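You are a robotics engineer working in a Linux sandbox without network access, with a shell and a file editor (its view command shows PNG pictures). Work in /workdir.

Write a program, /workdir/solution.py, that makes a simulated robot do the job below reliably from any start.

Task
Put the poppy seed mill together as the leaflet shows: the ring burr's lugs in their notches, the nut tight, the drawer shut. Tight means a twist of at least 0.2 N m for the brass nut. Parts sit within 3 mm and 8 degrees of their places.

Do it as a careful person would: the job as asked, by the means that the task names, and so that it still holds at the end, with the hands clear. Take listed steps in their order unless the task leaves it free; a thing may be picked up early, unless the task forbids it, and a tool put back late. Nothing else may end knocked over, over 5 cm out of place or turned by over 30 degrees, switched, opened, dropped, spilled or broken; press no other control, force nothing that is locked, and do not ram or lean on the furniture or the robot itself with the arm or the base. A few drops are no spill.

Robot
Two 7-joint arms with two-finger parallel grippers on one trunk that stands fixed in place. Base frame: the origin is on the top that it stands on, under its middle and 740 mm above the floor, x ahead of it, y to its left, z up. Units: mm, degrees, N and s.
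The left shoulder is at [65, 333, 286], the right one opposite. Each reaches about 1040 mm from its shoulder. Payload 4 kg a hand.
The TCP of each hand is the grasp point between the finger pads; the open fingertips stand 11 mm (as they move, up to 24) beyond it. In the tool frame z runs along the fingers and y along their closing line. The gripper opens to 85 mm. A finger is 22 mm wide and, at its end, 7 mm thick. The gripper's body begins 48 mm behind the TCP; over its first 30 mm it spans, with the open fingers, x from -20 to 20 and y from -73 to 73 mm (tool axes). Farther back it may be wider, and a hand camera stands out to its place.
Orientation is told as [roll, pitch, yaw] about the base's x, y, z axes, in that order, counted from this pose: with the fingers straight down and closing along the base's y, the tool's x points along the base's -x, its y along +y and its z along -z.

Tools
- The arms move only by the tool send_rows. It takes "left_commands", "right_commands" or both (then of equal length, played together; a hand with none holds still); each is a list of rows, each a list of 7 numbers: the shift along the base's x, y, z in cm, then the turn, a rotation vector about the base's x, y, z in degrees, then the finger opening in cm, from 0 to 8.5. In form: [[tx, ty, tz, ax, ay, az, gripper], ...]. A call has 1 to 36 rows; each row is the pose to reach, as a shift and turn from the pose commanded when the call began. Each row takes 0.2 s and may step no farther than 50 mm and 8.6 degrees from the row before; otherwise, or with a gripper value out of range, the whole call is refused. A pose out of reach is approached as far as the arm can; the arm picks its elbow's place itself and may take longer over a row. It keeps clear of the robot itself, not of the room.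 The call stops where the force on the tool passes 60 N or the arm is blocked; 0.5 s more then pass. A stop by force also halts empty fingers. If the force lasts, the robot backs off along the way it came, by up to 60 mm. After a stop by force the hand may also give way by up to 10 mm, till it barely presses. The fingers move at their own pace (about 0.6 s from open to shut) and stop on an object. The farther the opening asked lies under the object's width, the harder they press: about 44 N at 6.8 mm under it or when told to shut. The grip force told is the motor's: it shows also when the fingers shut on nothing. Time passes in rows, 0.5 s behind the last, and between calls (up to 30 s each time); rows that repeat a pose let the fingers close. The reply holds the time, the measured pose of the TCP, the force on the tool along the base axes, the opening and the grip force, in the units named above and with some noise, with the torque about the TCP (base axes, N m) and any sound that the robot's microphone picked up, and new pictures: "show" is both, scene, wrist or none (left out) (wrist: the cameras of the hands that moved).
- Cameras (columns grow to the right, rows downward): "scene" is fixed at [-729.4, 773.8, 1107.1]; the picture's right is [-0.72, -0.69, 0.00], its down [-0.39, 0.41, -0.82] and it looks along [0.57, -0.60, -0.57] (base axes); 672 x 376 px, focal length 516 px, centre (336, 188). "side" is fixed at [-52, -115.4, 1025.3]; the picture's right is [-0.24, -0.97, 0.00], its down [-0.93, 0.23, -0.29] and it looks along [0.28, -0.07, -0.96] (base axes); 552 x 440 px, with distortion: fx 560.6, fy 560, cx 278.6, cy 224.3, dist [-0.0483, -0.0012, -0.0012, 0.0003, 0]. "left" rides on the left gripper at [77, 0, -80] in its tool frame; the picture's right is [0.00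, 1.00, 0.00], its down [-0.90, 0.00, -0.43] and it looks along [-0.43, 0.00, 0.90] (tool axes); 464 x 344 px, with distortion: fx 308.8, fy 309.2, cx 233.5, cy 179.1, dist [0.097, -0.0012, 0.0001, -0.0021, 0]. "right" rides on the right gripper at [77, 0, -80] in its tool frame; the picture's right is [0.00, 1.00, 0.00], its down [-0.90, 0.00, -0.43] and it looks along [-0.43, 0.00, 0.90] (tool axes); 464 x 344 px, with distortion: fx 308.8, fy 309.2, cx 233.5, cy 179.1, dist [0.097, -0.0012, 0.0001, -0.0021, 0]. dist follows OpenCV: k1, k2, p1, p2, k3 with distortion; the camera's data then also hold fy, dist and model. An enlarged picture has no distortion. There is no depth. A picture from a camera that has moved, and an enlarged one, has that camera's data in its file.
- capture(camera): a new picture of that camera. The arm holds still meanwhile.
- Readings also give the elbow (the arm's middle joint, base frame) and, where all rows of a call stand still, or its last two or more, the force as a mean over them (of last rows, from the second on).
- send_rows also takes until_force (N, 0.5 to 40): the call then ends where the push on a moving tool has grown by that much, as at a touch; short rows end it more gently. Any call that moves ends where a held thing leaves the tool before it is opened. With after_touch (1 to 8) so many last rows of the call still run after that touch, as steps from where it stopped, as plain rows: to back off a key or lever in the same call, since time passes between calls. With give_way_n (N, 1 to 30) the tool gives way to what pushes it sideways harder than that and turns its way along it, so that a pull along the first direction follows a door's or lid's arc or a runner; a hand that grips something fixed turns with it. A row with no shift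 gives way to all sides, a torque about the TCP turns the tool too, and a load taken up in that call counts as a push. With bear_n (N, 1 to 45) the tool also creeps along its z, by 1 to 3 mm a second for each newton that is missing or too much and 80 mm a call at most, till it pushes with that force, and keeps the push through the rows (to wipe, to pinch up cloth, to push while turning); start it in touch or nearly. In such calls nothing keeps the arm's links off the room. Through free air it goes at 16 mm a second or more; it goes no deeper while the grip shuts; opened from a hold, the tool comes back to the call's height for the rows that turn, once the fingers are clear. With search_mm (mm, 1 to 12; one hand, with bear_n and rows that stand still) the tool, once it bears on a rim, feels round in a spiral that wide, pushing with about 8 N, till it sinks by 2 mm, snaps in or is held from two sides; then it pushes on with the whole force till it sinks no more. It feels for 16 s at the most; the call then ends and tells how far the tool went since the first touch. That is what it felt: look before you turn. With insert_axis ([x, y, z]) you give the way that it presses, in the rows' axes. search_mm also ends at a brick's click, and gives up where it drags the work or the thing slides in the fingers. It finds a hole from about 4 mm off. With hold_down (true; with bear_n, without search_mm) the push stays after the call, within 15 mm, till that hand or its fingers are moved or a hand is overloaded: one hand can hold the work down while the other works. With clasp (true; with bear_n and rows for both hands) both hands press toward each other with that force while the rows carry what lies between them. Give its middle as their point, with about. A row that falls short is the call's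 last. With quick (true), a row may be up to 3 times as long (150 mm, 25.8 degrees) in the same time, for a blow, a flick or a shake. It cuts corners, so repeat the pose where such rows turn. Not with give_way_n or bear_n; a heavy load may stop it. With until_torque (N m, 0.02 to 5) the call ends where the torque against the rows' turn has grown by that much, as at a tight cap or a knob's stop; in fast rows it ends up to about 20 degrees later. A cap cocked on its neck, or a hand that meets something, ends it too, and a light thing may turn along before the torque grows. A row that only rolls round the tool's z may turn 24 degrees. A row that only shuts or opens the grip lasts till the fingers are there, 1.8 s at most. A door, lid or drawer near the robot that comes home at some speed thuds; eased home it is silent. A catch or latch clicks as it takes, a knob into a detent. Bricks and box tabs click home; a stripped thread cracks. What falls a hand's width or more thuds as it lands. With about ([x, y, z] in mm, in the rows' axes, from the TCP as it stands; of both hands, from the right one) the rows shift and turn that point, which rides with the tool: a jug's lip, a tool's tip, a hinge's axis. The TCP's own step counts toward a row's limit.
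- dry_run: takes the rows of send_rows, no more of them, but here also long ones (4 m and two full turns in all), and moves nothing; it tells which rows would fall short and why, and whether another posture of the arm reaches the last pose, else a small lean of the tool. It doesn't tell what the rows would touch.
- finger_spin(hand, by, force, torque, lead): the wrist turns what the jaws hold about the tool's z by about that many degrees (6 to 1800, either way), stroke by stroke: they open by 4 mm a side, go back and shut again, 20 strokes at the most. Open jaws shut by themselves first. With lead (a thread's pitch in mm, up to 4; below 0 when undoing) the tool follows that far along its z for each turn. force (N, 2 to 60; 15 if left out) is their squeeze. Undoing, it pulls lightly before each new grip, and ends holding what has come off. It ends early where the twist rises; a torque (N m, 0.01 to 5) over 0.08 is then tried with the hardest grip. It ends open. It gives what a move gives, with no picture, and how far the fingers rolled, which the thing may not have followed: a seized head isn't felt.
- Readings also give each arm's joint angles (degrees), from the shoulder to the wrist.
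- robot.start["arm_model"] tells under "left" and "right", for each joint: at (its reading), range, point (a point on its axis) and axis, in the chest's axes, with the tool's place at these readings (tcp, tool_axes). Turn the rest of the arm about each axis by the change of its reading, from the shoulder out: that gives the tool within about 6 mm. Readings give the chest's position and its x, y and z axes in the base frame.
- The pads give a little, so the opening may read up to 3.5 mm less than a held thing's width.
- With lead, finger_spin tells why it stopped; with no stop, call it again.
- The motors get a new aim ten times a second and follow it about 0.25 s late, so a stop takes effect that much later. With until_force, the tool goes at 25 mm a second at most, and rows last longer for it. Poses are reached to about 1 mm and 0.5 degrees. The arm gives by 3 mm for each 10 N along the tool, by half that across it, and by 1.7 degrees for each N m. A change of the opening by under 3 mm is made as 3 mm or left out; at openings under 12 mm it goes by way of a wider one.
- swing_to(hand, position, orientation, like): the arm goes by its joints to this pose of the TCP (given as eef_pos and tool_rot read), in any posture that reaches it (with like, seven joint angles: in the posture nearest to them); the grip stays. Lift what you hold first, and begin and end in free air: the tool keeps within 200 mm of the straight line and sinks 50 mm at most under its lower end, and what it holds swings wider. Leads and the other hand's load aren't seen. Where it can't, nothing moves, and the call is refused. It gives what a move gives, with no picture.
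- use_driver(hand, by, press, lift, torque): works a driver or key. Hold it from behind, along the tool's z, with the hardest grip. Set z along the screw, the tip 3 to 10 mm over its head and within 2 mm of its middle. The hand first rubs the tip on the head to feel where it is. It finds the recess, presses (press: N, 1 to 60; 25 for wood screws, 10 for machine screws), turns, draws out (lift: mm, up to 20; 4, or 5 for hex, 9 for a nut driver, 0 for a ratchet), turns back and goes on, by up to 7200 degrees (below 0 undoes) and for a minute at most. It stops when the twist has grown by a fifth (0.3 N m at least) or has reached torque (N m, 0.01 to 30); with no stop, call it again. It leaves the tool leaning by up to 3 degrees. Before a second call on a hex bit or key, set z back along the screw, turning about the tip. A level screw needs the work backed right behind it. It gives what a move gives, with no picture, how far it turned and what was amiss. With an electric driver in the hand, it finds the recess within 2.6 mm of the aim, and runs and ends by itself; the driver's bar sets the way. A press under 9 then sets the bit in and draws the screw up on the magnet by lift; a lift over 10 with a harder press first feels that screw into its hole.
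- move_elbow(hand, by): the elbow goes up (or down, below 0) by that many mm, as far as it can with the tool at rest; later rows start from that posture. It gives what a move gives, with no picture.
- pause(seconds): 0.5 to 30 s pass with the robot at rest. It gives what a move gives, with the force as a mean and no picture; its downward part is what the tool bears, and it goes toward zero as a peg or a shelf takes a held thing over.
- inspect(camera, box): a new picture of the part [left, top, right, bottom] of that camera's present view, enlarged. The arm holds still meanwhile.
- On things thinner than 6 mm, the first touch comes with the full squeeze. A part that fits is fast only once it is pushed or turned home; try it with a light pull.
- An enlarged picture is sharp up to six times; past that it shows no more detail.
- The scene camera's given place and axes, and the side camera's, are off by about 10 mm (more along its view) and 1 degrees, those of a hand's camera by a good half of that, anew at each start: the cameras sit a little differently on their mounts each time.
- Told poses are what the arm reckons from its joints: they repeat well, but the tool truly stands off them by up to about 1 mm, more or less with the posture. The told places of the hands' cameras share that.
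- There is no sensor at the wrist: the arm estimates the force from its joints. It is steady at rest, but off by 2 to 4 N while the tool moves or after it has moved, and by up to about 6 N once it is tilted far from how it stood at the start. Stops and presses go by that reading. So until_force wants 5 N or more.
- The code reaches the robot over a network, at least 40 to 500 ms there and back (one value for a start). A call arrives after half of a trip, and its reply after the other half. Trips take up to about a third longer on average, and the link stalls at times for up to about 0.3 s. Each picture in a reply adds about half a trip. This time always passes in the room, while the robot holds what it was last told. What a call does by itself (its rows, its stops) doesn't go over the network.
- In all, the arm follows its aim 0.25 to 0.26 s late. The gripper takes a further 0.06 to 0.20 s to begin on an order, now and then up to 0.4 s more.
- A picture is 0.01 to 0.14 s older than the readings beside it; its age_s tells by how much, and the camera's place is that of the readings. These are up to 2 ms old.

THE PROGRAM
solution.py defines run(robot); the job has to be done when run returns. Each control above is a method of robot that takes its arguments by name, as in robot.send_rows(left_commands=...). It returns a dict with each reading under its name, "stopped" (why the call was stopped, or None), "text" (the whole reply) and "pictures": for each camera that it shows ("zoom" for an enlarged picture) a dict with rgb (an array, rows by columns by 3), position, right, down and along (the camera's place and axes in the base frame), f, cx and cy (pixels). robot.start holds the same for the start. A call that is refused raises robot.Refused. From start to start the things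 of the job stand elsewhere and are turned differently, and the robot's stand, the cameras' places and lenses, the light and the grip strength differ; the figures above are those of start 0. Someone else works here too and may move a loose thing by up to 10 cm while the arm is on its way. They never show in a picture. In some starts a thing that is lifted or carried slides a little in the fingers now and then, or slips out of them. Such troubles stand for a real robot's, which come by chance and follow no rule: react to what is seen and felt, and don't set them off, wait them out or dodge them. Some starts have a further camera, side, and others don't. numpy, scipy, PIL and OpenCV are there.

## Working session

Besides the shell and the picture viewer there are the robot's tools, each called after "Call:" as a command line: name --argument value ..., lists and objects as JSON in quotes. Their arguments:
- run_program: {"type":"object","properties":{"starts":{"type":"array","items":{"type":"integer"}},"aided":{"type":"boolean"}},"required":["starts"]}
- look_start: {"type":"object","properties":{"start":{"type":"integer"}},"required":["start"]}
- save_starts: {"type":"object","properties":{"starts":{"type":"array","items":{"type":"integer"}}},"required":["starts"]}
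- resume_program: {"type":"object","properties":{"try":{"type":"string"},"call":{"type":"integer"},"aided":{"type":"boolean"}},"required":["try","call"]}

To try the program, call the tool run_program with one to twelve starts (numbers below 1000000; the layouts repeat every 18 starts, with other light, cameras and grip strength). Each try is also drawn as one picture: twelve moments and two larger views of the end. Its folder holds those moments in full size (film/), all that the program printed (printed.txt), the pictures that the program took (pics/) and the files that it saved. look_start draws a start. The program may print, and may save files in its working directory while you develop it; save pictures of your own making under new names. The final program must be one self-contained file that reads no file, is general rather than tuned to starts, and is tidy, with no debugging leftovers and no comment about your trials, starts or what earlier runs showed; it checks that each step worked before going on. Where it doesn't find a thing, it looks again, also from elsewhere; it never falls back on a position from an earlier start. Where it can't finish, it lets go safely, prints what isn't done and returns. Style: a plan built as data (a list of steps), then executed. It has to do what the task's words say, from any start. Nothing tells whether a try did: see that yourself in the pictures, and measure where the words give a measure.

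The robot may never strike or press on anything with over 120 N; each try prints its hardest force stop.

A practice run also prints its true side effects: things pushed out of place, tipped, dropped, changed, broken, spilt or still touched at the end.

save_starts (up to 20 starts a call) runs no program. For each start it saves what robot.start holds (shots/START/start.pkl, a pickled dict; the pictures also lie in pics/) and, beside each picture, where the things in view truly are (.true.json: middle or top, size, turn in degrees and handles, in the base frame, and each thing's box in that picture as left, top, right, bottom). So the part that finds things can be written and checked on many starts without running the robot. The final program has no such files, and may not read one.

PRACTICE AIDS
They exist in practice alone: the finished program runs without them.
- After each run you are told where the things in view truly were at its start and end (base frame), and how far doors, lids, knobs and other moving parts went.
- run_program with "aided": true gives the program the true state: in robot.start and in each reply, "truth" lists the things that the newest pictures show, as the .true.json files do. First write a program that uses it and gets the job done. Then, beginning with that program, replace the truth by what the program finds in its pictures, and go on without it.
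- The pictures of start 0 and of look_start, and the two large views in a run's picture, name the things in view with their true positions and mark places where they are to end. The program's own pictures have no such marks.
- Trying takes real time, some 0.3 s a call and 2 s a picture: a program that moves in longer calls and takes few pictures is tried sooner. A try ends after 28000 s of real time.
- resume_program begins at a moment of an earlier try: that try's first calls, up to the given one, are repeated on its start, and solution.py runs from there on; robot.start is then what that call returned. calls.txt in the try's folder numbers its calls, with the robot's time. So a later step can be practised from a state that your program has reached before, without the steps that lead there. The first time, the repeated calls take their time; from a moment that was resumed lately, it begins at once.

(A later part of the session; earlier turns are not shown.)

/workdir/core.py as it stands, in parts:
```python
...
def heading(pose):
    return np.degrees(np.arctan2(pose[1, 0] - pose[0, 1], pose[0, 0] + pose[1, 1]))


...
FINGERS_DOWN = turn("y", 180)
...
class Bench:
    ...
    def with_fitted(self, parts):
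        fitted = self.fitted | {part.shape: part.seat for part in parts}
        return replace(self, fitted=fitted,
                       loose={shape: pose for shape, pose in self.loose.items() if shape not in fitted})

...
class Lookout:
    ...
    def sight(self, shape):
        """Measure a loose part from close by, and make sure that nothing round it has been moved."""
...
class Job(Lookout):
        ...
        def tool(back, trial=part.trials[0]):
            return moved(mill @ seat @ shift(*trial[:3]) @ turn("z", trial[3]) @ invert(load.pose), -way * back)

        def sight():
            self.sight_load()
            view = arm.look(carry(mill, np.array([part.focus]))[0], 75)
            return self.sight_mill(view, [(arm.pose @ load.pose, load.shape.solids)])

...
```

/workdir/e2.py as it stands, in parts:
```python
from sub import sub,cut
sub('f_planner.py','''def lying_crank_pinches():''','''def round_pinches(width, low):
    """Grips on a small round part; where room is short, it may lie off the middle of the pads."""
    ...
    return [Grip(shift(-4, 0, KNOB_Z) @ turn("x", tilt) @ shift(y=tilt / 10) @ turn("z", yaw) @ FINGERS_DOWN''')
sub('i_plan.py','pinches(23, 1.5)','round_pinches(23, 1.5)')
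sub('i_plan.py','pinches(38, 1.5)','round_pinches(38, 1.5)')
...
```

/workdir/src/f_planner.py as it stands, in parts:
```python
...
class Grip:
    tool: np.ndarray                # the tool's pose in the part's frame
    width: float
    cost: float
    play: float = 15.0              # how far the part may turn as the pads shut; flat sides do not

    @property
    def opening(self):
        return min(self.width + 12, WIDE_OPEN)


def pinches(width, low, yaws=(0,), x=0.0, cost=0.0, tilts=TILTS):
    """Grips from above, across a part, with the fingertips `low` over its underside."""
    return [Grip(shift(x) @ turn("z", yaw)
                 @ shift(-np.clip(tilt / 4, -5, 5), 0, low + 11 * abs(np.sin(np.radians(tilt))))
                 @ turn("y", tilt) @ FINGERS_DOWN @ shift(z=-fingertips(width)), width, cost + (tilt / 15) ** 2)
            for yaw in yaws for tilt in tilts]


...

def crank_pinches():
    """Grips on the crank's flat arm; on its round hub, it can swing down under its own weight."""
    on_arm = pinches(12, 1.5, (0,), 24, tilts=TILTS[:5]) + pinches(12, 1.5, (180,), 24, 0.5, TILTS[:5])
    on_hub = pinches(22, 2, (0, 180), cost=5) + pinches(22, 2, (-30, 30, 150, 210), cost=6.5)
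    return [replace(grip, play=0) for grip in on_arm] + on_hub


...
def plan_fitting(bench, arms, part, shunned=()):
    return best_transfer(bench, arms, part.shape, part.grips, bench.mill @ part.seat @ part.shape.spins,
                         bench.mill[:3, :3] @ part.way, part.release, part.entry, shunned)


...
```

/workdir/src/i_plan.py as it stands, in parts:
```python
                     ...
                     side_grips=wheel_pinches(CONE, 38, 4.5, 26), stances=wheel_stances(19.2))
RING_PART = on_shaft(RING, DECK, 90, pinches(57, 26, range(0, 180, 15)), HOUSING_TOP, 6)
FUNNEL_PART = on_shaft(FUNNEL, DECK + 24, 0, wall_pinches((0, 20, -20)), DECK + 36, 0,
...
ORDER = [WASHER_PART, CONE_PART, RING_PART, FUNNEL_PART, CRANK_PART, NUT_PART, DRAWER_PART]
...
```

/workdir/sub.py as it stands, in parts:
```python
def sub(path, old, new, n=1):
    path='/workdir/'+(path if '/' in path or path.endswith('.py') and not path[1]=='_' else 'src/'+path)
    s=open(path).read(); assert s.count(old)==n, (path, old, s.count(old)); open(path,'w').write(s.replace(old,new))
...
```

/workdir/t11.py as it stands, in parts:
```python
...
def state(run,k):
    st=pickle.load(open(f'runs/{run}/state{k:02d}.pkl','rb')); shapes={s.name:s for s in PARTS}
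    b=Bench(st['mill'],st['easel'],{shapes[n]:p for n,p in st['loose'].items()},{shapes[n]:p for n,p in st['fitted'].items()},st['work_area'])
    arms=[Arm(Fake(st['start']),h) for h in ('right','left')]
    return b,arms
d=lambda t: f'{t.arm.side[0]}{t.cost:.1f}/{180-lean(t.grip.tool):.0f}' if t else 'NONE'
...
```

```bash
cd /workdir && python3 - <<'E'
from sub import sub,cut
sub('f_planner.py','''def crank_pinches():
''','''def ring_pinches():
    """Grips across the ring, which do not turn it; the best ones leave its lugs in sight."""
    return [replace(grip, play=0) for yaw in range(0, 180, 15)
            for grip in pinches(57, 26, (yaw,), cost=0.6 if abs(yaw - 90) <= 30 else 0)]


def crank_pinches():
''')
sub('f_planner.py','''# how far the part may turn as the pads shut; flat sides do not''','''# how far the part may turn as the pads shut''')
sub('i_plan.py','pinches(57, 26, range(0, 180, 15))','ring_pinches()')
E
./b.sh && cat > t46.py <<'E'
from t11 import *
import glob
runs=sorted(glob.glob('runs/049*')+glob.glob('runs/048*'),key=lambda r:int(r[-3:])%18); seen=set()
for run in runs:
    run=run[5:]; L=int(run[-3:])%18
    if L in seen: continue
    seen.add(L); b,arms=state(run,3)
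    t=plan_fitting(b.with_fitted(ORDER[:2]),arms,RING_PART); print(L,d(t),round(heading(t.grip.tool@FINGERS_DOWN)%180),end=' | ')
E
python3 t46.py
```

```text
0 l1.1/12 30 | 1 l1.4/12 150 | 2 l1.4/12 0 | 3 r0.7/12 45 | 4 l1.2/12 45 | 5 l1.4/12 15 | 6 r1.6/12 135 | 7 r1.1/12 165 | 8 l1.7/12 15 | 9 r0.7/12 30 | 10 r1.2/12 135 | 11 r0.8/12 45 | 12 r1.6/12 105 | 13 r1.0/12 150 | 14 l1.2/12 150 | 15 r0.8/12 0 | 16 l1.3/12 15 | 17 l1.3/12 45 | 
```

Call:
run_program --starts '[474,475,476,477,478,479,480,485,486,488,497,504]'

```text
start 474: the program ran to its end; ended at 1189 s after 441 calls; force stops 0; side effects: none; picture: runs/053_start474/film.png
truly, at the start (base frame, mm): thrust washer middle [235.0, -525.0, 4.0], turned 7.0 degrees; cone burr middle [356.0, -435.0, 13.0], turned 16.0 degrees; ring burr middle [316.0, -536.0, 17.0], turned -11.0 degrees; brass funnel middle [333.0, -173.0, 20.0], turned 63.0 degrees; crank middle [245.0, -311.0, 21.0], turned -62.0 degrees; seed drawer middle [178.0, -443.0, 19.0], turned -91.0 degrees; brass nut middle [351.0, -325.0, 7.0], turned -136.0 degrees; sugar snowman middle [410.0, -25.0, 24.0], turned -90.0 degrees; gingerbread man middle [418.0, 65.0, 44.0], turned -90.0 degrees; gingerbread tree middle [460.0, 65.0, 50.0], turned -90.0 degrees; gingerbread fence middle [376.0, 65.0, 29.0], turned -90.0 degrees; gingerbread fence middle [334.0, 65.0, 29.0], turned -90.0 degrees; gingerbread tree middle [502.0, 65.0, 50.0], turned -90.0 degrees; green gumdrop middle [275.0, -24.0, 9.0], turned -90.0 degrees; yellow gumdrop middle [275.0, 28.0, 9.0], turned -90.0 degrees; biscuit rack middle [418.0, 65.0, 10.0], turned -90.0 degrees
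truly, at the end (base frame, mm): thrust washer middle [420.0, -345.0, 62.0], turned 40.0 degrees; cone burr middle [420.0, -345.0, 79.0], turned 17.0 degrees; ring burr middle [420.0, -344.0, 75.0], turned 89.0 degrees; brass funnel middle [421.0, -345.0, 102.0], turned 49.0 degrees; crank middle [420.0, -383.0, 148.0], turned -91.0 degrees; seed drawer middle [400.0, -345.0, 27.0], turned -90.0 degrees; brass nut middle [420.0, -345.0, 147.0], turned -176.0 degrees; biscuit rack middle [435.0, 505.0, 10.0], turned -90.0 degrees
#438 t1172 The mill is put together.

start 475: the program ran to its end; ended at 1032 s after 426 calls; force stops 0; side effects: none; picture: runs/053_start475/film.png
truly, at the start (base frame, mm): thrust washer middle [223.0, -205.0, 4.0], turned -66.0 degrees; cone burr middle [311.0, -215.0, 13.0], turned -96.0 degrees; ring burr middle [401.0, -306.0, 17.0], turned -49.0 degrees; brass funnel middle [392.0, 66.0, 20.0], turned -69.0 degrees; crank middle [227.0, -286.0, 21.0], turned -109.0 degrees; seed drawer middle [207.0, -33.0, 19.0], turned 138.0 degrees; brass nut middle [142.0, -211.0, 7.0], turned -143.0 degrees; leaflet middle [625.0, -125.0, 133.0], turned -91.0 degrees; sugar snowman middle [410.0, 175.0, 24.0], turned -90.0 degrees; gingerbread tree middle [502.0, 265.0, 50.0], turned -90.0 degrees; gingerbread tree middle [460.0, 265.0, 50.0], turned -90.0 degrees
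truly, at the end (base frame, mm): thrust washer middle [420.0, -144.0, 62.0], turned -53.0 degrees; cone burr middle [421.0, -145.0, 79.0], turned -84.0 degrees; ring burr middle [420.0, -145.0, 75.0], turned -89.0 degrees; brass funnel middle [420.0, -145.0, 102.0], turned -83.0 degrees; crank middle [419.0, -183.0, 148.0], turned -92.0 degrees; seed drawer middle [400.0, -144.0, 27.0], turned -90.0 degrees; brass nut middle [420.0, -145.0, 147.0], turned -138.0 degrees; gingerbread wall middle [414.0, 705.0, 40.0], turned -90.0 degrees; gingerbread roof middle [265.0, 672.0, 10.0], turned -90.0 degrees; iced cake board middle [370.0, 465.0, 11.0], turned -90.0 degrees; biscuit rack middle [435.0, 705.0, 10.0], turned -90.0 degrees
#362 t878 put the drawer in its opening: the fingers did not get round the seed drawer
#423 t1012 The mill is put together.

start 476: the program ran to its end; ended at 1083 s after 427 calls; force stops 0; side effects: none; picture: runs/053_start476/film.png
truly, at the start (base frame, mm): thrust washer middle [424.0, -304.0, 4.0], turned 169.0 degrees; cone burr middle [307.0, -256.0, 13.0], turned -136.0 degrees; ring burr middle [164.0, -297.0, 17.0], turned -171.0 degrees; brass funnel middle [399.0, 13.0, 20.0], turned -178.0 degrees; crank middle [317.0, -82.0, 21.0], turned -95.0 degrees; seed drawer middle [184.0, -181.0, 19.0], turned 76.0 degrees; brass nut middle [313.0, -321.0, 7.0], turned 169.0 degrees; leaflet middle [637.0, -128.0, 133.0], turned -89.0 degrees; sugar snowman middle [410.0, 175.0, 24.0], turned -90.0 degrees
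truly, at the end (base frame, mm): thrust washer middle [420.0, -145.0, 62.0], turned 167.0 degrees; cone burr middle [420.0, -145.0, 79.0], turned -119.0 degrees; ring burr middle [419.0, -145.0, 75.0], turned -91.0 degrees; brass funnel middle [420.0, -146.0, 102.0], turned -177.0 degrees; crank middle [420.0, -183.0, 148.0], turned -91.0 degrees; seed drawer middle [400.0, -145.0, 27.0], turned -90.0 degrees; brass nut middle [420.0, -145.0, 147.0], turned 158.0 degrees; gingerbread wall middle [414.0, 705.0, 40.0], turned -90.0 degrees; gingerbread roof middle [265.0, 672.0, 10.0], turned -90.0 degrees; iced cake board middle [370.0, 465.0, 11.0], turned -90.0 degrees; biscuit rack middle [435.0, 705.0, 10.0], turned -90.0 degrees
#229 t551 put the nut on the thread: the brass nut slipped out of the fingers
#424 t1064 The mill is put together.

start 477: the program ran to its end; ended at 1019 s after 414 calls; force stops 0; side effects: none; picture: runs/053_start477/film.png
truly, at the start (base frame, mm): thrust washer middle [228.0, -336.0, 4.0], turned 50.0 degrees; cone burr middle [165.0, -296.0, 13.0], turned -102.0 degrees; ring burr middle [420.0, -304.0, 17.0], turned -83.0 degrees; brass funnel middle [454.0, 19.0, 20.0], turned 6.0 degrees; crank middle [319.0, -260.0, 21.0], turned 40.0 degrees; seed drawer middle [292.0, -89.0, 19.0], turned 113.0 degrees; brass nut middle [144.0, -117.0, 7.0], turned 31.0 degrees; leaflet middle [637.0, -163.0, 133.0], turned -89.0 degrees; sugar snowman middle [410.0, 175.0, 24.0], turned -90.0 degrees; gingerbread tree middle [460.0, 265.0, 50.0], turned -90.0 degrees; gingerbread tree middle [502.0, 265.0, 50.0], turned -90.0 degrees; gingerbread man middle [418.0, 265.0, 44.0], turned -90.0 degrees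; green gumdrop middle [275.0, 176.0, 9.0], turned -90.0 degrees; gingerbread fence middle [376.0, 265.0, 29.0], turned -90.0 degrees; biscuit rack middle [418.0, 265.0, 10.0], turned -90.0 degrees
truly, at the end (base frame, mm): thrust washer middle [420.0, -145.0, 62.0], turned 74.0 degrees; cone burr middle [420.0, -145.0, 79.0], turned -69.0 degrees; ring burr middle [420.0, -145.0, 75.0], turned -90.0 degrees; brass funnel middle [421.0, -145.0, 102.0], turned 20.0 degrees; crank middle [420.0, -183.0, 149.0], turned -91.0 degrees; seed drawer middle [400.0, -145.0, 27.0], turned -90.0 degrees; brass nut middle [420.0, -145.0, 147.0], turned 42.0 degrees; gingerbread wall middle [414.0, 705.0, 40.0], turned -90.0 degrees; gingerbread roof middle [265.0, 672.0, 10.0], turned -90.0 degrees; iced cake board middle [370.0, 465.0, 11.0], turned -90.0 degrees; biscuit rack middle [435.0, 705.0, 10.0], turned -90.0 degrees
#411 t1000 The mill is put together.

start 478: the program ran to its end; ended at 1097 s after 413 calls; force stops 0; side effects: none; picture: runs/053_start478/film.png
truly, at the start (base frame, mm): thrust washer middle [111.0, -220.0, 4.0], turned 47.0 degrees; cone burr middle [359.0, -339.0, 13.0], turned -41.0 degrees; ring burr middle [311.0, -218.0, 17.0], turned -130.0 degrees; brass funnel middle [172.0, 61.0, 20.0], turned -100.0 degrees; crank middle [328.0, -92.0, 21.0], turned 108.0 degrees; seed drawer middle [302.0, 65.0, 19.0], turned -9.0 degrees; brass nut middle [159.0, -280.0, 7.0], turned -29.0 degrees; leaflet middle [615.0, -122.0, 133.0], turned -83.0 degrees; sugar snowman middle [410.0, 175.0, 24.0], turned -90.0 degrees; green gumdrop middle [275.0, 176.0, 9.0], turned -90.0 degrees; gingerbread man middle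 [418.0, 265.0, 44.0], turned -90.0 degrees
truly, at the end (base frame, mm): thrust washer middle [420.0, -145.0, 62.0], turned 84.0 degrees; cone burr middle [420.0, -145.0, 79.0], turned -32.0 degrees; ring burr middle [419.0, -144.0, 75.0], turned -90.0 degrees; brass funnel middle [420.0, -145.0, 102.0], turned -70.0 degrees; crank middle [420.0, -183.0, 148.0], turned -91.0 degrees; seed drawer middle [400.0, -144.0, 27.0], turned -90.0 degrees; brass nut middle [420.0, -145.0, 147.0], turned -23.0 degrees; iced cake board middle [370.0, 465.0, 11.0], turned -90.0 degrees
#410 t1077 The mill is put together.

start 479: the program ran to its end; ended at 1412 s after 667 calls; force stops 0; side effects: none; picture: runs/053_start479/film.png
truly, at the start (base frame, mm): thrust washer middle [124.0, -605.0, 4.0], turned -170.0 degrees; cone burr middle [343.0, -355.0, 13.0], turned -73.0 degrees; ring burr middle [258.0, -641.0, 17.0], turned 60.0 degrees; brass funnel middle [417.0, -244.0, 20.0], turned -140.0 degrees; crank middle [229.0, -534.0, 21.0], turned 149.0 degrees; seed drawer middle [199.0, -291.0, 19.0], turned 143.0 degrees; brass nut middle [295.0, -424.0, 7.0], turned -19.0 degrees; gingerbread tree middle [460.0, -35.0, 50.0], turned -90.0 degrees; gingerbread tree middle [502.0, -35.0, 50.0], turned -90.0 degrees; gingerbread man middle [418.0, -35.0, 44.0], turned -90.0 degrees; gingerbread fence middle [376.0, -35.0, 29.0], turned -90.0 degrees; sugar snowman middle [410.0, -125.0, 24.0], turned -90.0 degrees; biscuit rack middle [418.0, -35.0, 10.0], turned -90.0 degrees; gingerbread fence middle [334.0, -35.0, 29.0], turned -90.0 degrees; leaflet middle [634.0, 165.0, 133.0], turned -90.0 degrees; yellow gumdrop middle [275.0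, -72.0, 9.0], turned -90.0 degrees
truly, at the end (base frame, mm): thrust washer middle [420.0, -445.0, 62.0], turned -115.0 degrees; cone burr middle [420.0, -445.0, 79.0], turned -78.0 degrees; ring burr middle [420.0, -446.0, 75.0], turned 89.0 degrees; brass funnel middle [420.0, -445.0, 102.0], turned -152.0 degrees; crank middle [419.0, -483.0, 148.0], turned -92.0 degrees; seed drawer middle [400.0, -445.0, 27.0], turned -90.0 degrees; brass nut middle [420.0, -445.0, 147.0], turned 142.0 degrees; biscuit rack middle [435.0, 405.0, 10.0], turned -90.0 degrees
#241 t582 put the nut on the thread: the right arm was stopped: stopped in row 6 (right hand): the held thing left the tool; the commanded pose is now the measured one
#342 t706 put the nut on the thread: the brass nut does not go in
#446 t832 put the nut on the thread: the brass nut does not go in
#665 t1401 The mill is put together.

start 480: the program ran to its end; ended at 1126 s after 422 calls; force stops 0; side effects: none; picture: runs/053_start480/film.png
truly, at the start (base frame, mm): thrust washer middle [351.0, -209.0, 4.0], turned 50.0 degrees; cone burr middle [267.0, -76.0, 13.0], turned -180.0 degrees; ring burr middle [451.0, -317.0, 17.0], turned 16.0 degrees; brass funnel middle [428.0, -22.0, 20.0], turned 37.0 degrees; crank middle [272.0, -216.0, 21.0], turned 148.0 degrees; seed drawer middle [193.0, 81.0, 19.0], turned -22.0 degrees; brass nut middle [318.0, -36.0, 7.0], turned -94.0 degrees; leaflet middle [626.0, -136.0, 133.0], turned -87.0 degrees; sugar snowman middle [410.0, 175.0, 24.0], turned -90.0 degrees; gingerbread tree middle [502.0, 265.0, 50.0], turned -90.0 degrees; gingerbread tree middle [460.0, 265.0, 50.0], turned -90.0 degrees; gingerbread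 man middle [418.0, 265.0, 44.0], turned -90.0 degrees; biscuit rack middle [418.0, 265.0, 10.0], turned -90.0 degrees; gingerbread fence middle [376.0, 265.0, 29.0], turned -90.0 degrees; gingerbread fence middle [334.0, 265.0, 29.0], turned -90.0 degrees; green gumdrop middle [275.0, 176.0, 9.0], turned -90.0 degrees
truly, at the end (base frame, mm): thrust washer middle [420.0, -145.0, 62.0], turned 76.0 degrees; cone burr middle [420.0, -145.0, 79.0], turned -163.0 degrees; ring burr middle [420.0, -145.0, 75.0], turned 90.0 degrees; brass funnel middle [420.0, -145.0, 102.0], turned -8.0 degrees; crank middle [419.0, -183.0, 148.0], turned -92.0 degrees; seed drawer middle [400.0, -146.0, 27.0], turned -90.0 degrees; brass nut middle [420.0, -145.0, 147.0], turned -118.0 degrees; iced cake board middle [370.0, 465.0, 11.0], turned -90.0 degrees
#127 t352 set the ring burr's lugs in their notches: the fingers shut on something else than the ring burr
#419 t1106 The mill is put together.

start 485: the program ran to its end; ended at 1075 s after 416 calls; force stops 0; side effects: none; picture: runs/053_start485/film.png
truly, at the start (base frame, mm): thrust washer middle [197.0, -199.0, 4.0], turned 140.0 degrees; cone burr middle [103.0, -149.0, 13.0], turned -80.0 degrees; ring burr middle [342.0, -281.0, 17.0], turned 128.0 degrees; brass funnel middle [260.0, 7.0, 20.0], turned -52.0 degrees; crank middle [204.0, -144.0, 21.0], turned 177.0 degrees; seed drawer middle [110.0, 15.0, 19.0], turned 164.0 degrees; brass nut middle [233.0, -352.0, 7.0], turned -111.0 degrees; leaflet middle [535.0, -155.0, 133.0], turned -88.0 degrees
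truly, at the end (base frame, mm): thrust washer middle [320.0, -144.0, 62.0], turned 146.0 degrees; cone burr middle [320.0, -145.0, 79.0], turned -53.0 degrees; ring burr middle [319.0, -145.0, 75.0], turned 89.0 degrees; brass funnel middle [320.0, -145.0, 102.0], turned -83.0 degrees; crank middle [320.0, -183.0, 148.0], turned -91.0 degrees; seed drawer middle [300.0, -145.0, 27.0], turned -90.0 degrees; brass nut middle [320.0, -145.0, 147.0], turned -119.0 degrees; leaflet middle [534.0, 465.0, 133.0], turned -90.0 degrees; iced cake board middle [270.0, 465.0, 11.0], turned -90.0 degrees
#413 t1055 The mill is put together.

start 486: the program ran to its end; ended at 1214 s after 469 calls; force stops 0; side effects: none; picture: runs/053_start486/film.png
truly, at the start (base frame, mm): thrust washer middle [379.0, -335.0, 4.0], turned -123.0 degrees; cone burr middle [280.0, -238.0, 13.0], turned -98.0 degrees; ring burr middle [193.0, -147.0, 17.0], turned -103.0 degrees; brass funnel middle [252.0, 70.0, 20.0], turned 27.0 degrees; crank middle [192.0, -341.0, 21.0], turned -68.0 degrees; seed drawer middle [126.0, 41.0, 19.0], turned -173.0 degrees; brass nut middle [221.0, -59.0, 7.0], turned 55.0 degrees; leaflet middle [537.0, -134.0, 133.0], turned -90.0 degrees; sugar snowman middle [310.0, 175.0, 24.0], turned -90.0 degrees; gingerbread tree middle [360.0, 265.0, 50.0], turned -90.0 degrees
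truly, at the end (base frame, mm): thrust washer middle [320.0, -145.0, 62.0], turned -121.0 degrees; cone burr middle [320.0, -145.0, 79.0], turned -86.0 degrees; ring burr middle [320.0, -145.0, 75.0], turned -90.0 degrees; brass funnel middle [320.0, -146.0, 102.0], turned -19.0 degrees; crank middle [319.0, -183.0, 148.0], turned -92.0 degrees; seed drawer middle [300.0, -145.0, 27.0], turned -90.0 degrees; brass nut middle [320.0, -145.0, 147.0], turned 27.0 degrees; leaflet middle [534.0, 465.0, 133.0], turned -90.0 degrees; iced cake board middle [270.0, 465.0, 11.0], turned -90.0 degrees
#93 t268 put the cone burr on the shaft: the fingers shut on something else than the cone burr
#402 t1035 put the drawer in its opening: the seed drawer has slid in the fingers
#466 t1194 The mill is put together.

start 488: the program ran to its end; ended at 1068 s after 400 calls; force stops 0; side effects: none; picture: runs/053_start488/film.png
truly, at the start (base frame, mm): thrust washer middle [281.0, -293.0, 4.0], turned -115.0 degrees; cone burr middle [315.0, -144.0, 13.0], turned 155.0 degrees; ring burr middle [177.0, -185.0, 17.0], turned -178.0 degrees; brass funnel middle [414.0, 43.0, 20.0], turned -31.0 degrees; crank middle [404.0, -291.0, 21.0], turned 126.0 degrees; seed drawer middle [136.0, -24.0, 19.0], turned 63.0 degrees; brass nut middle [298.0, -54.0, 7.0], turned 84.0 degrees; leaflet middle [631.0, -113.0, 133.0], turned -91.0 degrees; sugar snowman middle [410.0, 175.0, 24.0], turned -90.0 degrees
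truly, at the end (base frame, mm): thrust washer middle [420.0, -145.0, 62.0], turned -103.0 degrees; cone burr middle [420.0, -145.0, 79.0], turned 173.0 degrees; ring burr middle [420.0, -145.0, 75.0], turned -91.0 degrees; brass funnel middle [420.0, -145.0, 102.0], turned -31.0 degrees; crank middle [420.0, -183.0, 148.0], turned -91.0 degrees; seed drawer middle [400.0, -146.0, 27.0], turned -90.0 degrees; brass nut middle [420.0, -145.0, 147.0], turned 42.0 degrees; iced cake board middle [370.0, 465.0, 11.0], turned -90.0 degrees
#397 t1048 The mill is put together.

start 497: the program ran to its end; ended at 1060 s after 421 calls; force stops 0; side effects: none; picture: runs/053_start497/film.png
truly, at the start (base frame, mm): thrust washer middle [124.0, -605.0, 4.0], turned -170.0 degrees; cone burr middle [343.0, -355.0, 13.0], turned -73.0 degrees; ring burr middle [258.0, -641.0, 17.0], turned 60.0 degrees; brass funnel middle [417.0, -244.0, 20.0], turned -140.0 degrees; crank middle [229.0, -534.0, 21.0], turned 149.0 degrees; seed drawer middle [199.0, -291.0, 19.0], turned 143.0 degrees; brass nut middle [295.0, -424.0, 7.0], turned -19.0 degrees; gingerbread tree middle [460.0, -35.0, 50.0], turned -90.0 degrees; gingerbread tree middle [502.0, -35.0, 50.0], turned -90.0 degrees; gingerbread man middle [418.0, -35.0, 44.0], turned -90.0 degrees; gingerbread fence middle [376.0, -35.0, 29.0], turned -90.0 degrees; sugar snowman middle [410.0, -125.0, 24.0], turned -90.0 degrees; biscuit rack middle [418.0, -35.0, 10.0], turned -90.0 degrees; gingerbread fence middle [334.0, -35.0, 29.0], turned -90.0 degrees; leaflet middle [634.0, 165.0, 133.0], turned -90.0 degrees; yellow gumdrop middle [275.0, -72.0, 9.0], turned -90.0 degrees
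truly, at the end (base frame, mm): thrust washer middle [419.0, -445.0, 62.0], turned -108.0 degrees; cone burr middle [420.0, -445.0, 79.0], turned -78.0 degrees; ring burr middle [420.0, -444.0, 75.0], turned 92.0 degrees; brass funnel middle [421.0, -445.0, 102.0], turned -155.0 degrees; crank middle [419.0, -483.0, 148.0], turned -92.0 degrees; seed drawer middle [400.0, -445.0, 27.0], turned -90.0 degrees; brass nut middle [420.0, -445.0, 147.0], turned -44.0 degrees; gingerbread wall middle [414.0, 405.0, 40.0], turned -90.0 degrees; gingerbread roof middle [265.0, 372.0, 10.0], turned -90.0 degrees; biscuit rack middle [435.0, 405.0, 10.0], turned -90.0 degrees
#419 t1049 The mill is put together.

start 504: the program ran to its end; ended at 1100 s after 450 calls; force stops 0; side effects: none; picture: runs/053_start504/film.png
truly, at the start (base frame, mm): thrust washer middle [379.0, -335.0, 4.0], turned -123.0 degrees; cone burr middle [280.0, -238.0, 13.0], turned -98.0 degrees; ring burr middle [194.0, -146.0, 17.0], turned -103.0 degrees; brass funnel middle [252.0, 70.0, 20.0], turned 27.0 degrees; crank middle [192.0, -341.0, 21.0], turned -68.0 degrees; seed drawer middle [126.0, 41.0, 19.0], turned -173.0 degrees; brass nut middle [221.0, -59.0, 7.0], turned 55.0 degrees; leaflet middle [537.0, -134.0, 133.0], turned -90.0 degrees; sugar snowman middle [310.0, 175.0, 24.0], turned -90.0 degrees
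truly, at the end (base frame, mm): thrust washer middle [320.0, -145.0, 62.0], turned -108.0 degrees; cone burr middle [320.0, -145.0, 79.0], turned -106.0 degrees; ring burr middle [321.0, -145.0, 75.0], turned -91.0 degrees; brass funnel middle [321.0, -145.0, 102.0], turned -15.0 degrees; crank middle [319.0, -183.0, 148.0], turned -91.0 degrees; seed drawer middle [300.0, -145.0, 27.0], turned -90.0 degrees; brass nut middle [320.0, -145.0, 147.0], turned 27.0 degrees; leaflet middle [534.0, 465.0, 133.0], turned -90.0 degrees; iced cake board middle [270.0, 465.0, 11.0], turned -90.0 degrees; biscuit rack middle [335.0, 705.0, 10.0], turned -90.0 degrees
#92 t265 put the cone burr on the shaft: the fingers shut on something else than the cone burr
#447 t1080 The mill is put together.
```

```bash
cd /workdir; ls; ls runs | tail -15; cat runs/053_start479/log.txt | cut -c1-220 | tail -120
```

```text
b.sh
base0.py
base1.py
build.sh
core.py
dev.py
dev_util.py
e1.py
e2.py
e3.py
ed.py
ev.py
fit2.py
fitdev.py
fits.py
geo.py
kin.py
lg.sh
m1.py
m10.py
m11.py
m2.py
m3.py
m4.py
m5.py
m6.py
m7.py
m8.py
m9.py
mont.py
o1.txt
o2.txt
offline.py
p1.py
p2.py
p3.py
p4.py
p5.py
pics
runs
shots
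show.py
solution.py
src
src_028
src_030
src_034
src_041
src_045
src_049
start0
sub.py
t1.py
t10.py
t11.py
t12.py
t13.py
t14.py
t15.py
t16.py
t17.py
t18.py
t19.py
t2.py
t20.py
t21.py
t22.py
t23.py
t24.py
t25.py
t26.py
t27.py
t28.py
t29.py
t3.py
t30.py
t31.py
t32.py
t33.py
t34.py
t35.py
t36.py
t37.py
t38.py
t39.py
t4.py
t40.py
t41.py
t42.py
t43.py
t44.py
t45.py
t46.py
t5.py
t6.py
t7.py
t8.py
t9.py
trace.py
v
x1.py
x2.py
x3.py
x4.py
x5.py
052_start471
052_start472
052_start473
053_start474
053_start475
053_start476
053_start477
053_start478
053_start479
053_start480
053_start485
053_start486
053_start488
053_start497
053_start504
  detect 091_r brass nut ([413.0, -231.3, -0.0, 0.0], 0.93)
  push 092_r brass nut [-2.3, -0.9, 0.0] 0.64
  slide 093_r brass nut [-0.2, 0.0, -1.0, 0.0, 9.1, -0.0] 0.79 w 26.9
  taken #370 t766 w 26.9 33.8 in hand [-3.5, -0.6, 1.1, 0.2, 9.1, 0.1]
  slide 094_r brass nut [-0.5, -0.5, -1.0, 0.0, 9.1, -0.0] 0.68 w 26.9
  feel #373 t771 left [0.2, -0.5, -0.0] part [-0.2, 0.6, 164.0, -0.2, 0.0, -165.3] F [0.2, -0.4, 1.5]
  feel #377 t775 left [0.1, 0.0, 0.3] part [-0.2, -0.1, 157.8, 0.1, -0.4, -165.2] F [-0.4, 1.4, 0.6]
  slide 095_r brass nut [-0.4, -0.2, -1.0, 0.0, 10.8, -0.0] 0.72 w 26.9
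  mill 096_r [0.7, -0.4, -0.0, 0.0, 0.0, -0.0]
    #383 send_rows stopped in row 4 (right hand): the force on the tool changed by as much as was asked
  feel #383 t780 left [0.5, -1.0, -12.2] part [0.2, 0.6, 155.1, -0.0, -0.0, -165.2] F [0.4, -0.2, 1.4]
  feel #384 t781 left [-0.1, 0.7, 0.0] part [0.8, -1.1, 157.9, -0.0, -0.0, -164.7] F [0.6, 0.8, -0.6]
  slide 097_r brass nut [-0.7, 0.0, -1.0, 0.0, 13.5, -0.0] 0.75 w 26.9
  mill 098_r [0.7, -0.2, -0.0, 0.0, 0.0, -0.0]
    #390 send_rows stopped in row 3 (right hand): the force on the tool changed by as much as was asked
  feel #390 t785 left [0.1, 0.6, -12.5] part [0.6, -0.7, 155.5, -0.0, 0.2, -164.8] F [0.6, 0.3, 1.0]
  feel #391 t786 left [0.7, -0.4, 0.7] part [-0.3, 0.2, 157.3, -0.1, -0.5, -163.4] F [1.8, -0.6, -0.4]
  slide 099_r brass nut [-0.6, -0.1, -1.0, 0.0, 10.7, -0.0] 0.73 w 26.9
  mill 100_r [0.7, -0.2, -0.1, 0.0, 0.0, 0.0]
    #397 send_rows stopped in row 4 (right hand): the force on the tool changed by as much as was asked
  feel #397 t791 left [-0.4, -0.1, -12.0] part [1.1, -0.1, 154.9, 0.1, 0.1, -163.3] F [-0.4, -0.3, 1.7]
  feel #398 t792 left [0.2, 0.8, 0.5] part [0.4, -0.9, 157.4, -0.2, -0.1, -166.7] F [-0.6, 0.5, -0.5]
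  slide 101_r brass nut [-0.4, -0.5, -1.0, 0.0, 10.8, -0.0] 0.7 w 26.9
  mill 102_r [0.6, -0.2, -0.0, 0.0, 0.0, 0.0]
    #404 send_rows stopped in row 4 (right hand): the force on the tool changed by as much as was asked
  feel #404 t796 left [0.8, 0.4, -11.6] part [-0.0, -0.7, 154.5, 0.2, 0.2, -167.1] F [0.7, 0.5, 0.0]
  feel #405 t797 left [-0.6, -0.2, -0.3] part [0.3, -0.2, 158.2, -0.2, -0.0, -165.1] F [0.6, -0.4, 0.0]
  slide 103_r brass nut [-0.4, -0.1, -1.0, 0.0, 17.1, -0.0] 0.64 w 26.9
  mill 104_r [-0.0, -0.3, -0.0, 0.0, 0.0, 0.2]
    #411 send_rows stopped in row 4 (right hand): the force on the tool changed by as much as was asked
  feel #411 t802 left [-0.7, 0.2, -11.1] part [-0.2, -0.8, 154.0, 0.2, 0.2, -164.8] F [0.4, 0.2, -1.4]
  feel #412 t803 left [0.7, -0.3, -1.1] part [0.2, 0.4, 159.0, -0.2, -0.2, -164.8] F [-0.3, 0.4, -2.4]
  slide 105_r brass nut [-0.1, -0.1, 0.0, 0.0, 22.0, -0.0] 0.64 w 26.9
  mill 106_r [0.6, -0.3, -0.0, 0.0, 0.0, 0.0]
    #417 send_rows stopped in row 4 (right hand): the force on the tool changed by as much as was asked
  feel #417 t807 left [-0.5, -0.2, -9.4] part [2.1, 0.2, 152.3, -0.2, -0.0, -164.9] F [-1.3, 1.5, 0.6]
  feel #418 t808 left [0.1, 0.4, 0.1] part [1.0, -1.6, 157.8, 0.2, 0.2, -165.3] F [0.3, 0.4, -1.4]
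  slide 107_r brass nut [-0.2, -0.3, -0.9, 0.0, 19.5, -0.0] 0.67 w 26.9
  mill 108_r [0.5, -0.3, -0.0, 0.0, 0.0, 0.0]
    #424 send_rows stopped in row 5 (right hand): the force on the tool changed by as much as was asked
  feel #424 t813 left [0.5, -0.7, -9.9] part [0.2, -0.5, 152.8, -0.2, -0.0, -164.9] F [-0.9, 0.7, -0.8]
  feel #425 t814 left [-0.7, 1.0, 0.0] part [1.0, -0.5, 157.9, 0.5, -0.0, -165.0] F [-1.3, 0.0, -2.3]
  slide 109_r brass nut [-0.0, -0.2, -0.9, 0.0, 20.8, -0.0] 0.67 w 26.9
  mill 110_r [0.6, -0.3, -0.1, 0.0, 0.0, 0.0]
    #431 send_rows stopped in row 4 (right hand): the force on the tool changed by as much as was asked
  feel #431 t819 left [-0.5, -0.6, -10.3] part [1.0, 1.4, 153.1, -0.1, 0.5, -164.7] F [0.7, 0.9, 1.9]
  feel #432 t820 left [0.6, 0.2, 0.2] part [-0.2, -0.7, 157.6, 0.2, -0.5, -161.1] F [-0.2, 0.9, -1.9]
  slide 111_r brass nut [-0.2, -0.3, -0.9, 0.0, 22.2, -0.0] 0.67 w 26.9
  mill 112_r [0.7, -0.2, -0.1, 0.0, 0.0, 0.1]
    #438 send_rows stopped in row 4 (right hand): the force on the tool changed by as much as was asked
  feel #438 t825 left [0.8, -0.2, -10.4] part [-0.2, -0.1, 153.4, 0.2, -0.2, -161.1] F [0.9, 1.7, -1.9]
  feel #439 t826 left [-0.6, 0.3, 0.5] part [1.2, -0.5, 157.4, -0.2, 0.0, -168.9] F [-1.5, -1.0, -1.5]
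  slide 113_r brass nut [-0.5, -0.2, -0.9, 0.0, 23.7, -0.0] 0.67 w 26.9
  mill 114_r [0.7, -0.4, -0.2, 0.0, 0.0, 0.0]
    #445 send_rows stopped in row 5 (right hand): the force on the tool changed by as much as was asked
  feel #445 t831 left [0.1, 0.3, -10.0] part [0.6, -0.7, 152.8, 0.2, 0.2, -168.8] F [-1.8, 1.1, 0.2]
!! #446 t832 put the nut on the thread: the brass nut does not go in
    #448 swing_to heard: thud, thud | stopped (right hand): the held thing left the tool; the commanded pose is now the measured one
  mill 115_r [0.4, -0.1, 0.1, 0.0, 0.0, 0.0]
  along 115_r brass nut [0.5, -0.3, 139.2, 0.2, 1.7, 0.0] 0.14
  detect 116_r brass nut ([363.5, -319.5, 0.0, 0.0], 0.93)
  tipped 116_r brass nut None
take #458 t850 brass nut right cost 0.7 lean 12
  detect 117_r seed drawer None
  detect 117_r brass nut ([364.0, -317.9, -0.0, 0.0], 0.96)
  detect 118_r brass nut ([363.9, -318.0, -0.0, 0.0], 0.95)
  push 119_r brass nut [-0.2, -0.2, 0.0] 0.97
  slide 120_r brass nut [-0.2, 0.2, 0.0, -0.0, 0.0, 0.0] 0.98 w 26.5
  taken #472 t876 w 26.5 33.3 in hand [0.7, -0.4, 0.3, 0.2, -0.3, 0.1]
  slide 121_r brass nut [-0.4, -0.2, 0.0, -0.0, 0.0, 0.0] 0.94 w 26.5
  feel #475 t881 left [0.2, -0.4, 0.0] part [-0.1, 0.5, 164.0, -0.1, 0.3, 179.9] F [0.5, -0.4, -0.8]
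  feel #479 t885 left [-0.5, -0.8, 0.2] part [0.4, 0.9, 157.8, -0.1, -0.1, 179.8] F [-1.0, 0.7, 0.5]
  slide 122_r brass nut [0.0, 0.1, -0.0, -0.0, 0.0, 0.0] 0.93 w 26.5
  mill 123_r [0.7, -0.2, -0.1, 0.0, 0.0, -0.0]
  feel #485 t890 left [0.3, -0.3, -3.0] part [0.4, 0.2, 145.9, -0.2, 0.0, 179.8] F [-0.5, 0.3, 5.2]
  mill 124_r [0.4, -0.3, 0.0, 0.0, 0.0, 0.0]
  along 124_r brass nut [0.8, -0.4, 146.1, -0.3, -2.2, 0.0] 0.83
== #491 t902 screw the nut tight cpu 267
  roll #500 t924 False J [57.6, -87.4]
  roll #509 t952 False J [58.6, -87.4]
  roll #518 t981 False J [57.8, -87.8]
  roll #525 t1007 False J [58.4, -87.1]
  roll #533 t1035 False J [58.5, -86.9]
  roll #542 t1066 False J [57.9, -86.8]
  roll #551 t1097 False J [58.3, -86.5]
  roll #560 t1125 False J [58.3, -86.8]
  roll #569 t1157 False J [58.4, -87.0]
    #576 finger_spin fingers rolled: 27.0 | strokes: 2 | stopped: the twist at the wrist rose to the torque asked for
    #582 finger_spin fingers rolled: 17.0 | strokes: 2 | stopped: the twist at the wrist rose to the torque asked for
  mill 125_r [0.6, -0.4, 0.0, 0.0, 0.0, 0.0]
  along 125_r brass nut [0.8, -0.5, 140.4, -0.8, -2.7, 0.1] 0.79
== #586 t1220 put the drawer in its opening cpu 270
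take #586 t1220 seed drawer left cost 5.0 lean 0
  detect 126_l seed drawer ([216.0, -265.9, -0.1, -126.6], 0.91)
  detect 127_l seed drawer ([216.2, -267.6, 0.0, -126.7], 0.91)
  push 128_l seed drawer [-0.3, 0.2, -0.0] 0.82
  slide 129_l seed drawer [0.3, 0.1, 0.0, 0.0, 0.0, -0.1] 0.81 w 58.0
  taken #601 t1260 w 58.0 34.1 in hand [-1.3, -0.0, 0.2, -0.0, 0.2, 0.2]
  feel #604 t1273 left [0.4, 0.1, -4.0] part [-199.6, 130.9, -0.0, 0.1, -0.0, 8.2] F [0.0, 0.9, 4.3]
set down #606 t1276 1
  detect 130_l seed drawer ([219.0, -314.9, -0.0, 8.2], 0.94)
take #615 t1289 seed drawer left cost 3.0 lean 25
  detect 131_l seed drawer ([219.4, -314.5, -0.0, 8.2], 0.93)
  detect 132_l seed drawer ([219.5, -314.6, -0.0, 8.1], 0.94)
  push 133_l seed drawer [-0.4, -0.0, 0.3] 0.88
  slide 134_l seed drawer [-0.4, 0.0, -0.0, 0.0, 0.0, -0.1] 0.88 w 8.0
  taken #629 t1314 w 8.0 33.8 in hand [-0.1, 0.6, 0.2, -0.1, -0.0, 0.1]
  slide 135_l seed drawer [-0.9, 1.1, 0.0, -0.1, 0.0, 0.0] 0.9 w 8.0
  feel #632 t1319 left [1.5, -0.5, 1.2] part [-153.4, 1.0, 8.2, 0.6, -0.1, -0.4] F [0.2, 1.4, -2.2]
  feel #636 t1323 left [0.3, -0.4, 0.5] part [-145.6, 0.0, 9.1, -0.4, 0.2, -0.3] F [0.4, 0.5, -1.8]
  slide 136_l seed drawer [-0.1, 0.2, 0.0, 0.2, 0.0, -0.1] 0.89 w 8.0
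  mill 137_l [0.0, 0.0, 0.0, 0.0, 0.0, 0.0]
  feel #642 t1329 left [-0.8, -0.5, 0.6] part [-113.3, 0.4, 8.9, -0.1, 0.2, 0.3] F [0.1, 1.7, -0.4]
  mill 138_l [0.0, 0.0, 0.0, 0.0, 0.0, 0.0]
  along 138_l seed drawer [-112.9, -0.3, 0.8, -0.1, -6.8, 0.5] 0.9
== #649 t1343 push the drawer shut cpu 297
  mill 139_r [0.1, -0.6, -0.0, 0.0, 0.0, 0.2]
  along 139_r seed drawer [-49.9, -0.7, 8.2, -0.6, 0.3, 0.3] 0.73
!! #665 t1401 The mill is put together.
end #667 t1412 cpu 303
```

```bash
cd /workdir; cat runs/053_start479/log.txt | cut -c1-220 | grep -n "nut" | head -60; cat runs/053_start479/printed.txt | tail -20
```

```text
19:== #47 t158 make sure the nut can be got at later cpu 84
43:  detect 020_r brass nut ([295.0, -424.2, 0.0, 0.0], 0.86)
104:  detect 049_r brass nut ([295.5, -424.5, 0.0, 0.0], 0.7)
117:== #227 t541 put the nut on the thread cpu 209
118:take #227 t541 brass nut right cost 3.5 lean 12
120:  detect 057_r brass nut ([294.4, -423.1, 0.0, 0.0], 0.93)
121:  detect 058_r brass nut ([295.1, -423.6, 0.0, 0.0], 0.87)
122:  push 059_r brass nut [-0.2, 0.4, 0.0] 0.88
123:  slide 060_r brass nut [0.2, -0.0, 0.0, -0.0, -0.0, -0.0] 0.87 w 26.5
126:!! #241 t582 put the nut on the thread: the right arm was stopped: stopped in row 6 (right hand): the held thing left the tool; the commanded pose is now the measured one
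128:  along 061_r brass nut [0.9, -0.2, 139.4, 0.1, 1.3, 0.0] 0.13
129:  detect 062_r brass nut ([266.7, -504.8, 0.0, 0.0], 0.95)
130:  tipped 062_r brass nut ([261.0, -507.8, 13.3, -36.1, 90.0, 0.0], 0.47)
131:take #251 t604 brass nut right cost 1.2 lean 12
133:  detect 063_r brass nut ([268.1, -506.8, -0.0, 0.0], 0.82)
134:  detect 064_r brass nut ([268.1, -505.9, -0.0, 0.0], 0.87)
135:  push 065_r brass nut [-2.5, -1.2, 0.0] 0.66
136:  slide 066_r brass nut [0.3, -0.1, 0.0, 0.0, 0.0, -0.0] 0.59 w 26.5
138:  slide 067_r brass nut [0.1, 0.1, 0.0, -0.0, 0.0, 0.0] 0.59 w 26.5
141:  slide 068_r brass nut [0.1, -0.0, -0.0, -0.0, 0.0, 0.0] 0.62 w 26.5
146:  slide 070_r brass nut [0.4, -0.3, 0.0, -0.0, 0.0, 0.0] 0.59 w 26.5
151:  slide 072_r brass nut [0.1, -0.2, 0.0, -0.0, 0.0, 0.0] 0.63 w 26.5
156:  slide 074_r brass nut [0.1, -0.2, -0.0, -0.0, 0.0, 0.0] 0.64 w 26.5
161:  slide 076_r brass nut [-0.6, 0.0, 0.0, -0.0, 0.0, 0.0] 0.6 w 26.5
166:  slide 078_r brass nut [0.1, -0.3, -0.0, 0.0, 0.0, -0.0] 0.58 w 26.5
171:  slide 080_r brass nut [0.3, -0.2, -0.0, -0.0, 0.0, 0.0] 0.6 w 26.5
176:  slide 082_r brass nut [-0.1, -0.1, 0.0, 0.0, 0.0, -0.0] 0.59 w 26.5
181:  slide 084_r brass nut [0.0, -0.2, -0.0, -0.0, -0.0, -0.0] 0.6 w 26.5
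186:  slide 086_r brass nut [-0.0, -0.2, 0.0, -0.0, 0.0, 0.0] 0.59 w 26.5
190:!! #342 t706 put the nut on the thread: the brass nut does not go in
195:  along 088_r brass nut [1.2, -0.3, 139.5, -0.1, 1.2, 0.0] 0.14
196:  detect 089_r brass nut ([412.1, -231.9, 0.0, 0.0], 0.94)
197:  tipped 089_r brass nut None
198:take #356 t741 brass nut right cost 0.0 lean 0
200:  detect 090_r brass nut ([412.7, -231.1, -0.0, 0.0], 0.95)
201:  detect 091_r brass nut ([413.0, -231.3, -0.0, 0.0], 0.93)
202:  push 092_r brass nut [-2.3, -0.9, 0.0] 0.64
203:  slide 093_r brass nut [-0.2, 0.0, -1.0, 0.0, 9.1, -0.0] 0.79 w 26.9
205:  slide 094_r brass nut [-0.5, -0.5, -1.0, 0.0, 9.1, -0.0] 0.68 w 26.9
208:  slide 095_r brass nut [-0.4, -0.2, -1.0, 0.0, 10.8, -0.0] 0.72 w 26.9
213:  slide 097_r brass nut [-0.7, 0.0, -1.0, 0.0, 13.5, -0.0] 0.75 w 26.9
218:  slide 099_r brass nut [-0.6, -0.1, -1.0, 0.0, 10.7, -0.0] 0.73 w 26.9
223:  slide 101_r brass nut [-0.4, -0.5, -1.0, 0.0, 10.8, -0.0] 0.7 w 26.9
228:  slide 103_r brass nut [-0.4, -0.1, -1.0, 0.0, 17.1, -0.0] 0.64 w 26.9
233:  slide 105_r brass nut [-0.1, -0.1, 0.0, 0.0, 22.0, -0.0] 0.64 w 26.9
238:  slide 107_r brass nut [-0.2, -0.3, -0.9, 0.0, 19.5, -0.0] 0.67 w 26.9
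243:  slide 109_r brass nut [-0.0, -0.2, -0.9, 0.0, 20.8, -0.0] 0.67 w 26.9
248:  slide 111_r brass nut [-0.2, -0.3, -0.9, 0.0, 22.2, -0.0] 0.67 w 26.9
253:  slide 113_r brass nut [-0.5, -0.2, -0.9, 0.0, 23.7, -0.0] 0.67 w 26.9
257:!! #446 t832 put the nut on the thread: the brass nut does not go in
260:  along 115_r brass nut [0.5, -0.3, 139.2, 0.2, 1.7, 0.0] 0.14
261:  detect 116_r brass nut ([363.5, -319.5, 0.0, 0.0], 0.93)
262:  tipped 116_r brass nut None
263:take #458 t850 brass nut right cost 0.7 lean 12
265:  detect 117_r brass nut ([364.0, -317.9, -0.0, 0.0], 0.96)
266:  detect 118_r brass nut ([363.9, -318.0, -0.0, 0.0], 0.95)
267:  push 119_r brass nut [-0.2, -0.2, 0.0] 0.97
268:  slide 120_r brass nut [-0.2, 0.2, 0.0, -0.0, 0.0, 0.0] 0.98 w 26.5
270:  slide 121_r brass nut [-0.4, -0.2, 0.0, -0.0, 0.0, 0.0] 0.94 w 26.5
273:  slide 122_r brass nut [0.0, 0.1, -0.0, -0.0, 0.0, 0.0] 0.93 w 26.5
#241 t582 put the nut on the thread: the right arm was stopped: stopped in row 6 (right hand): the held thing left the tool; the commanded pose is now the measured one
#342 t706 put the nut on the thread: the brass nut does not go in
#446 t832 put the nut on the thread: the brass nut does not go in
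#665 t1401 The mill is put together.
```

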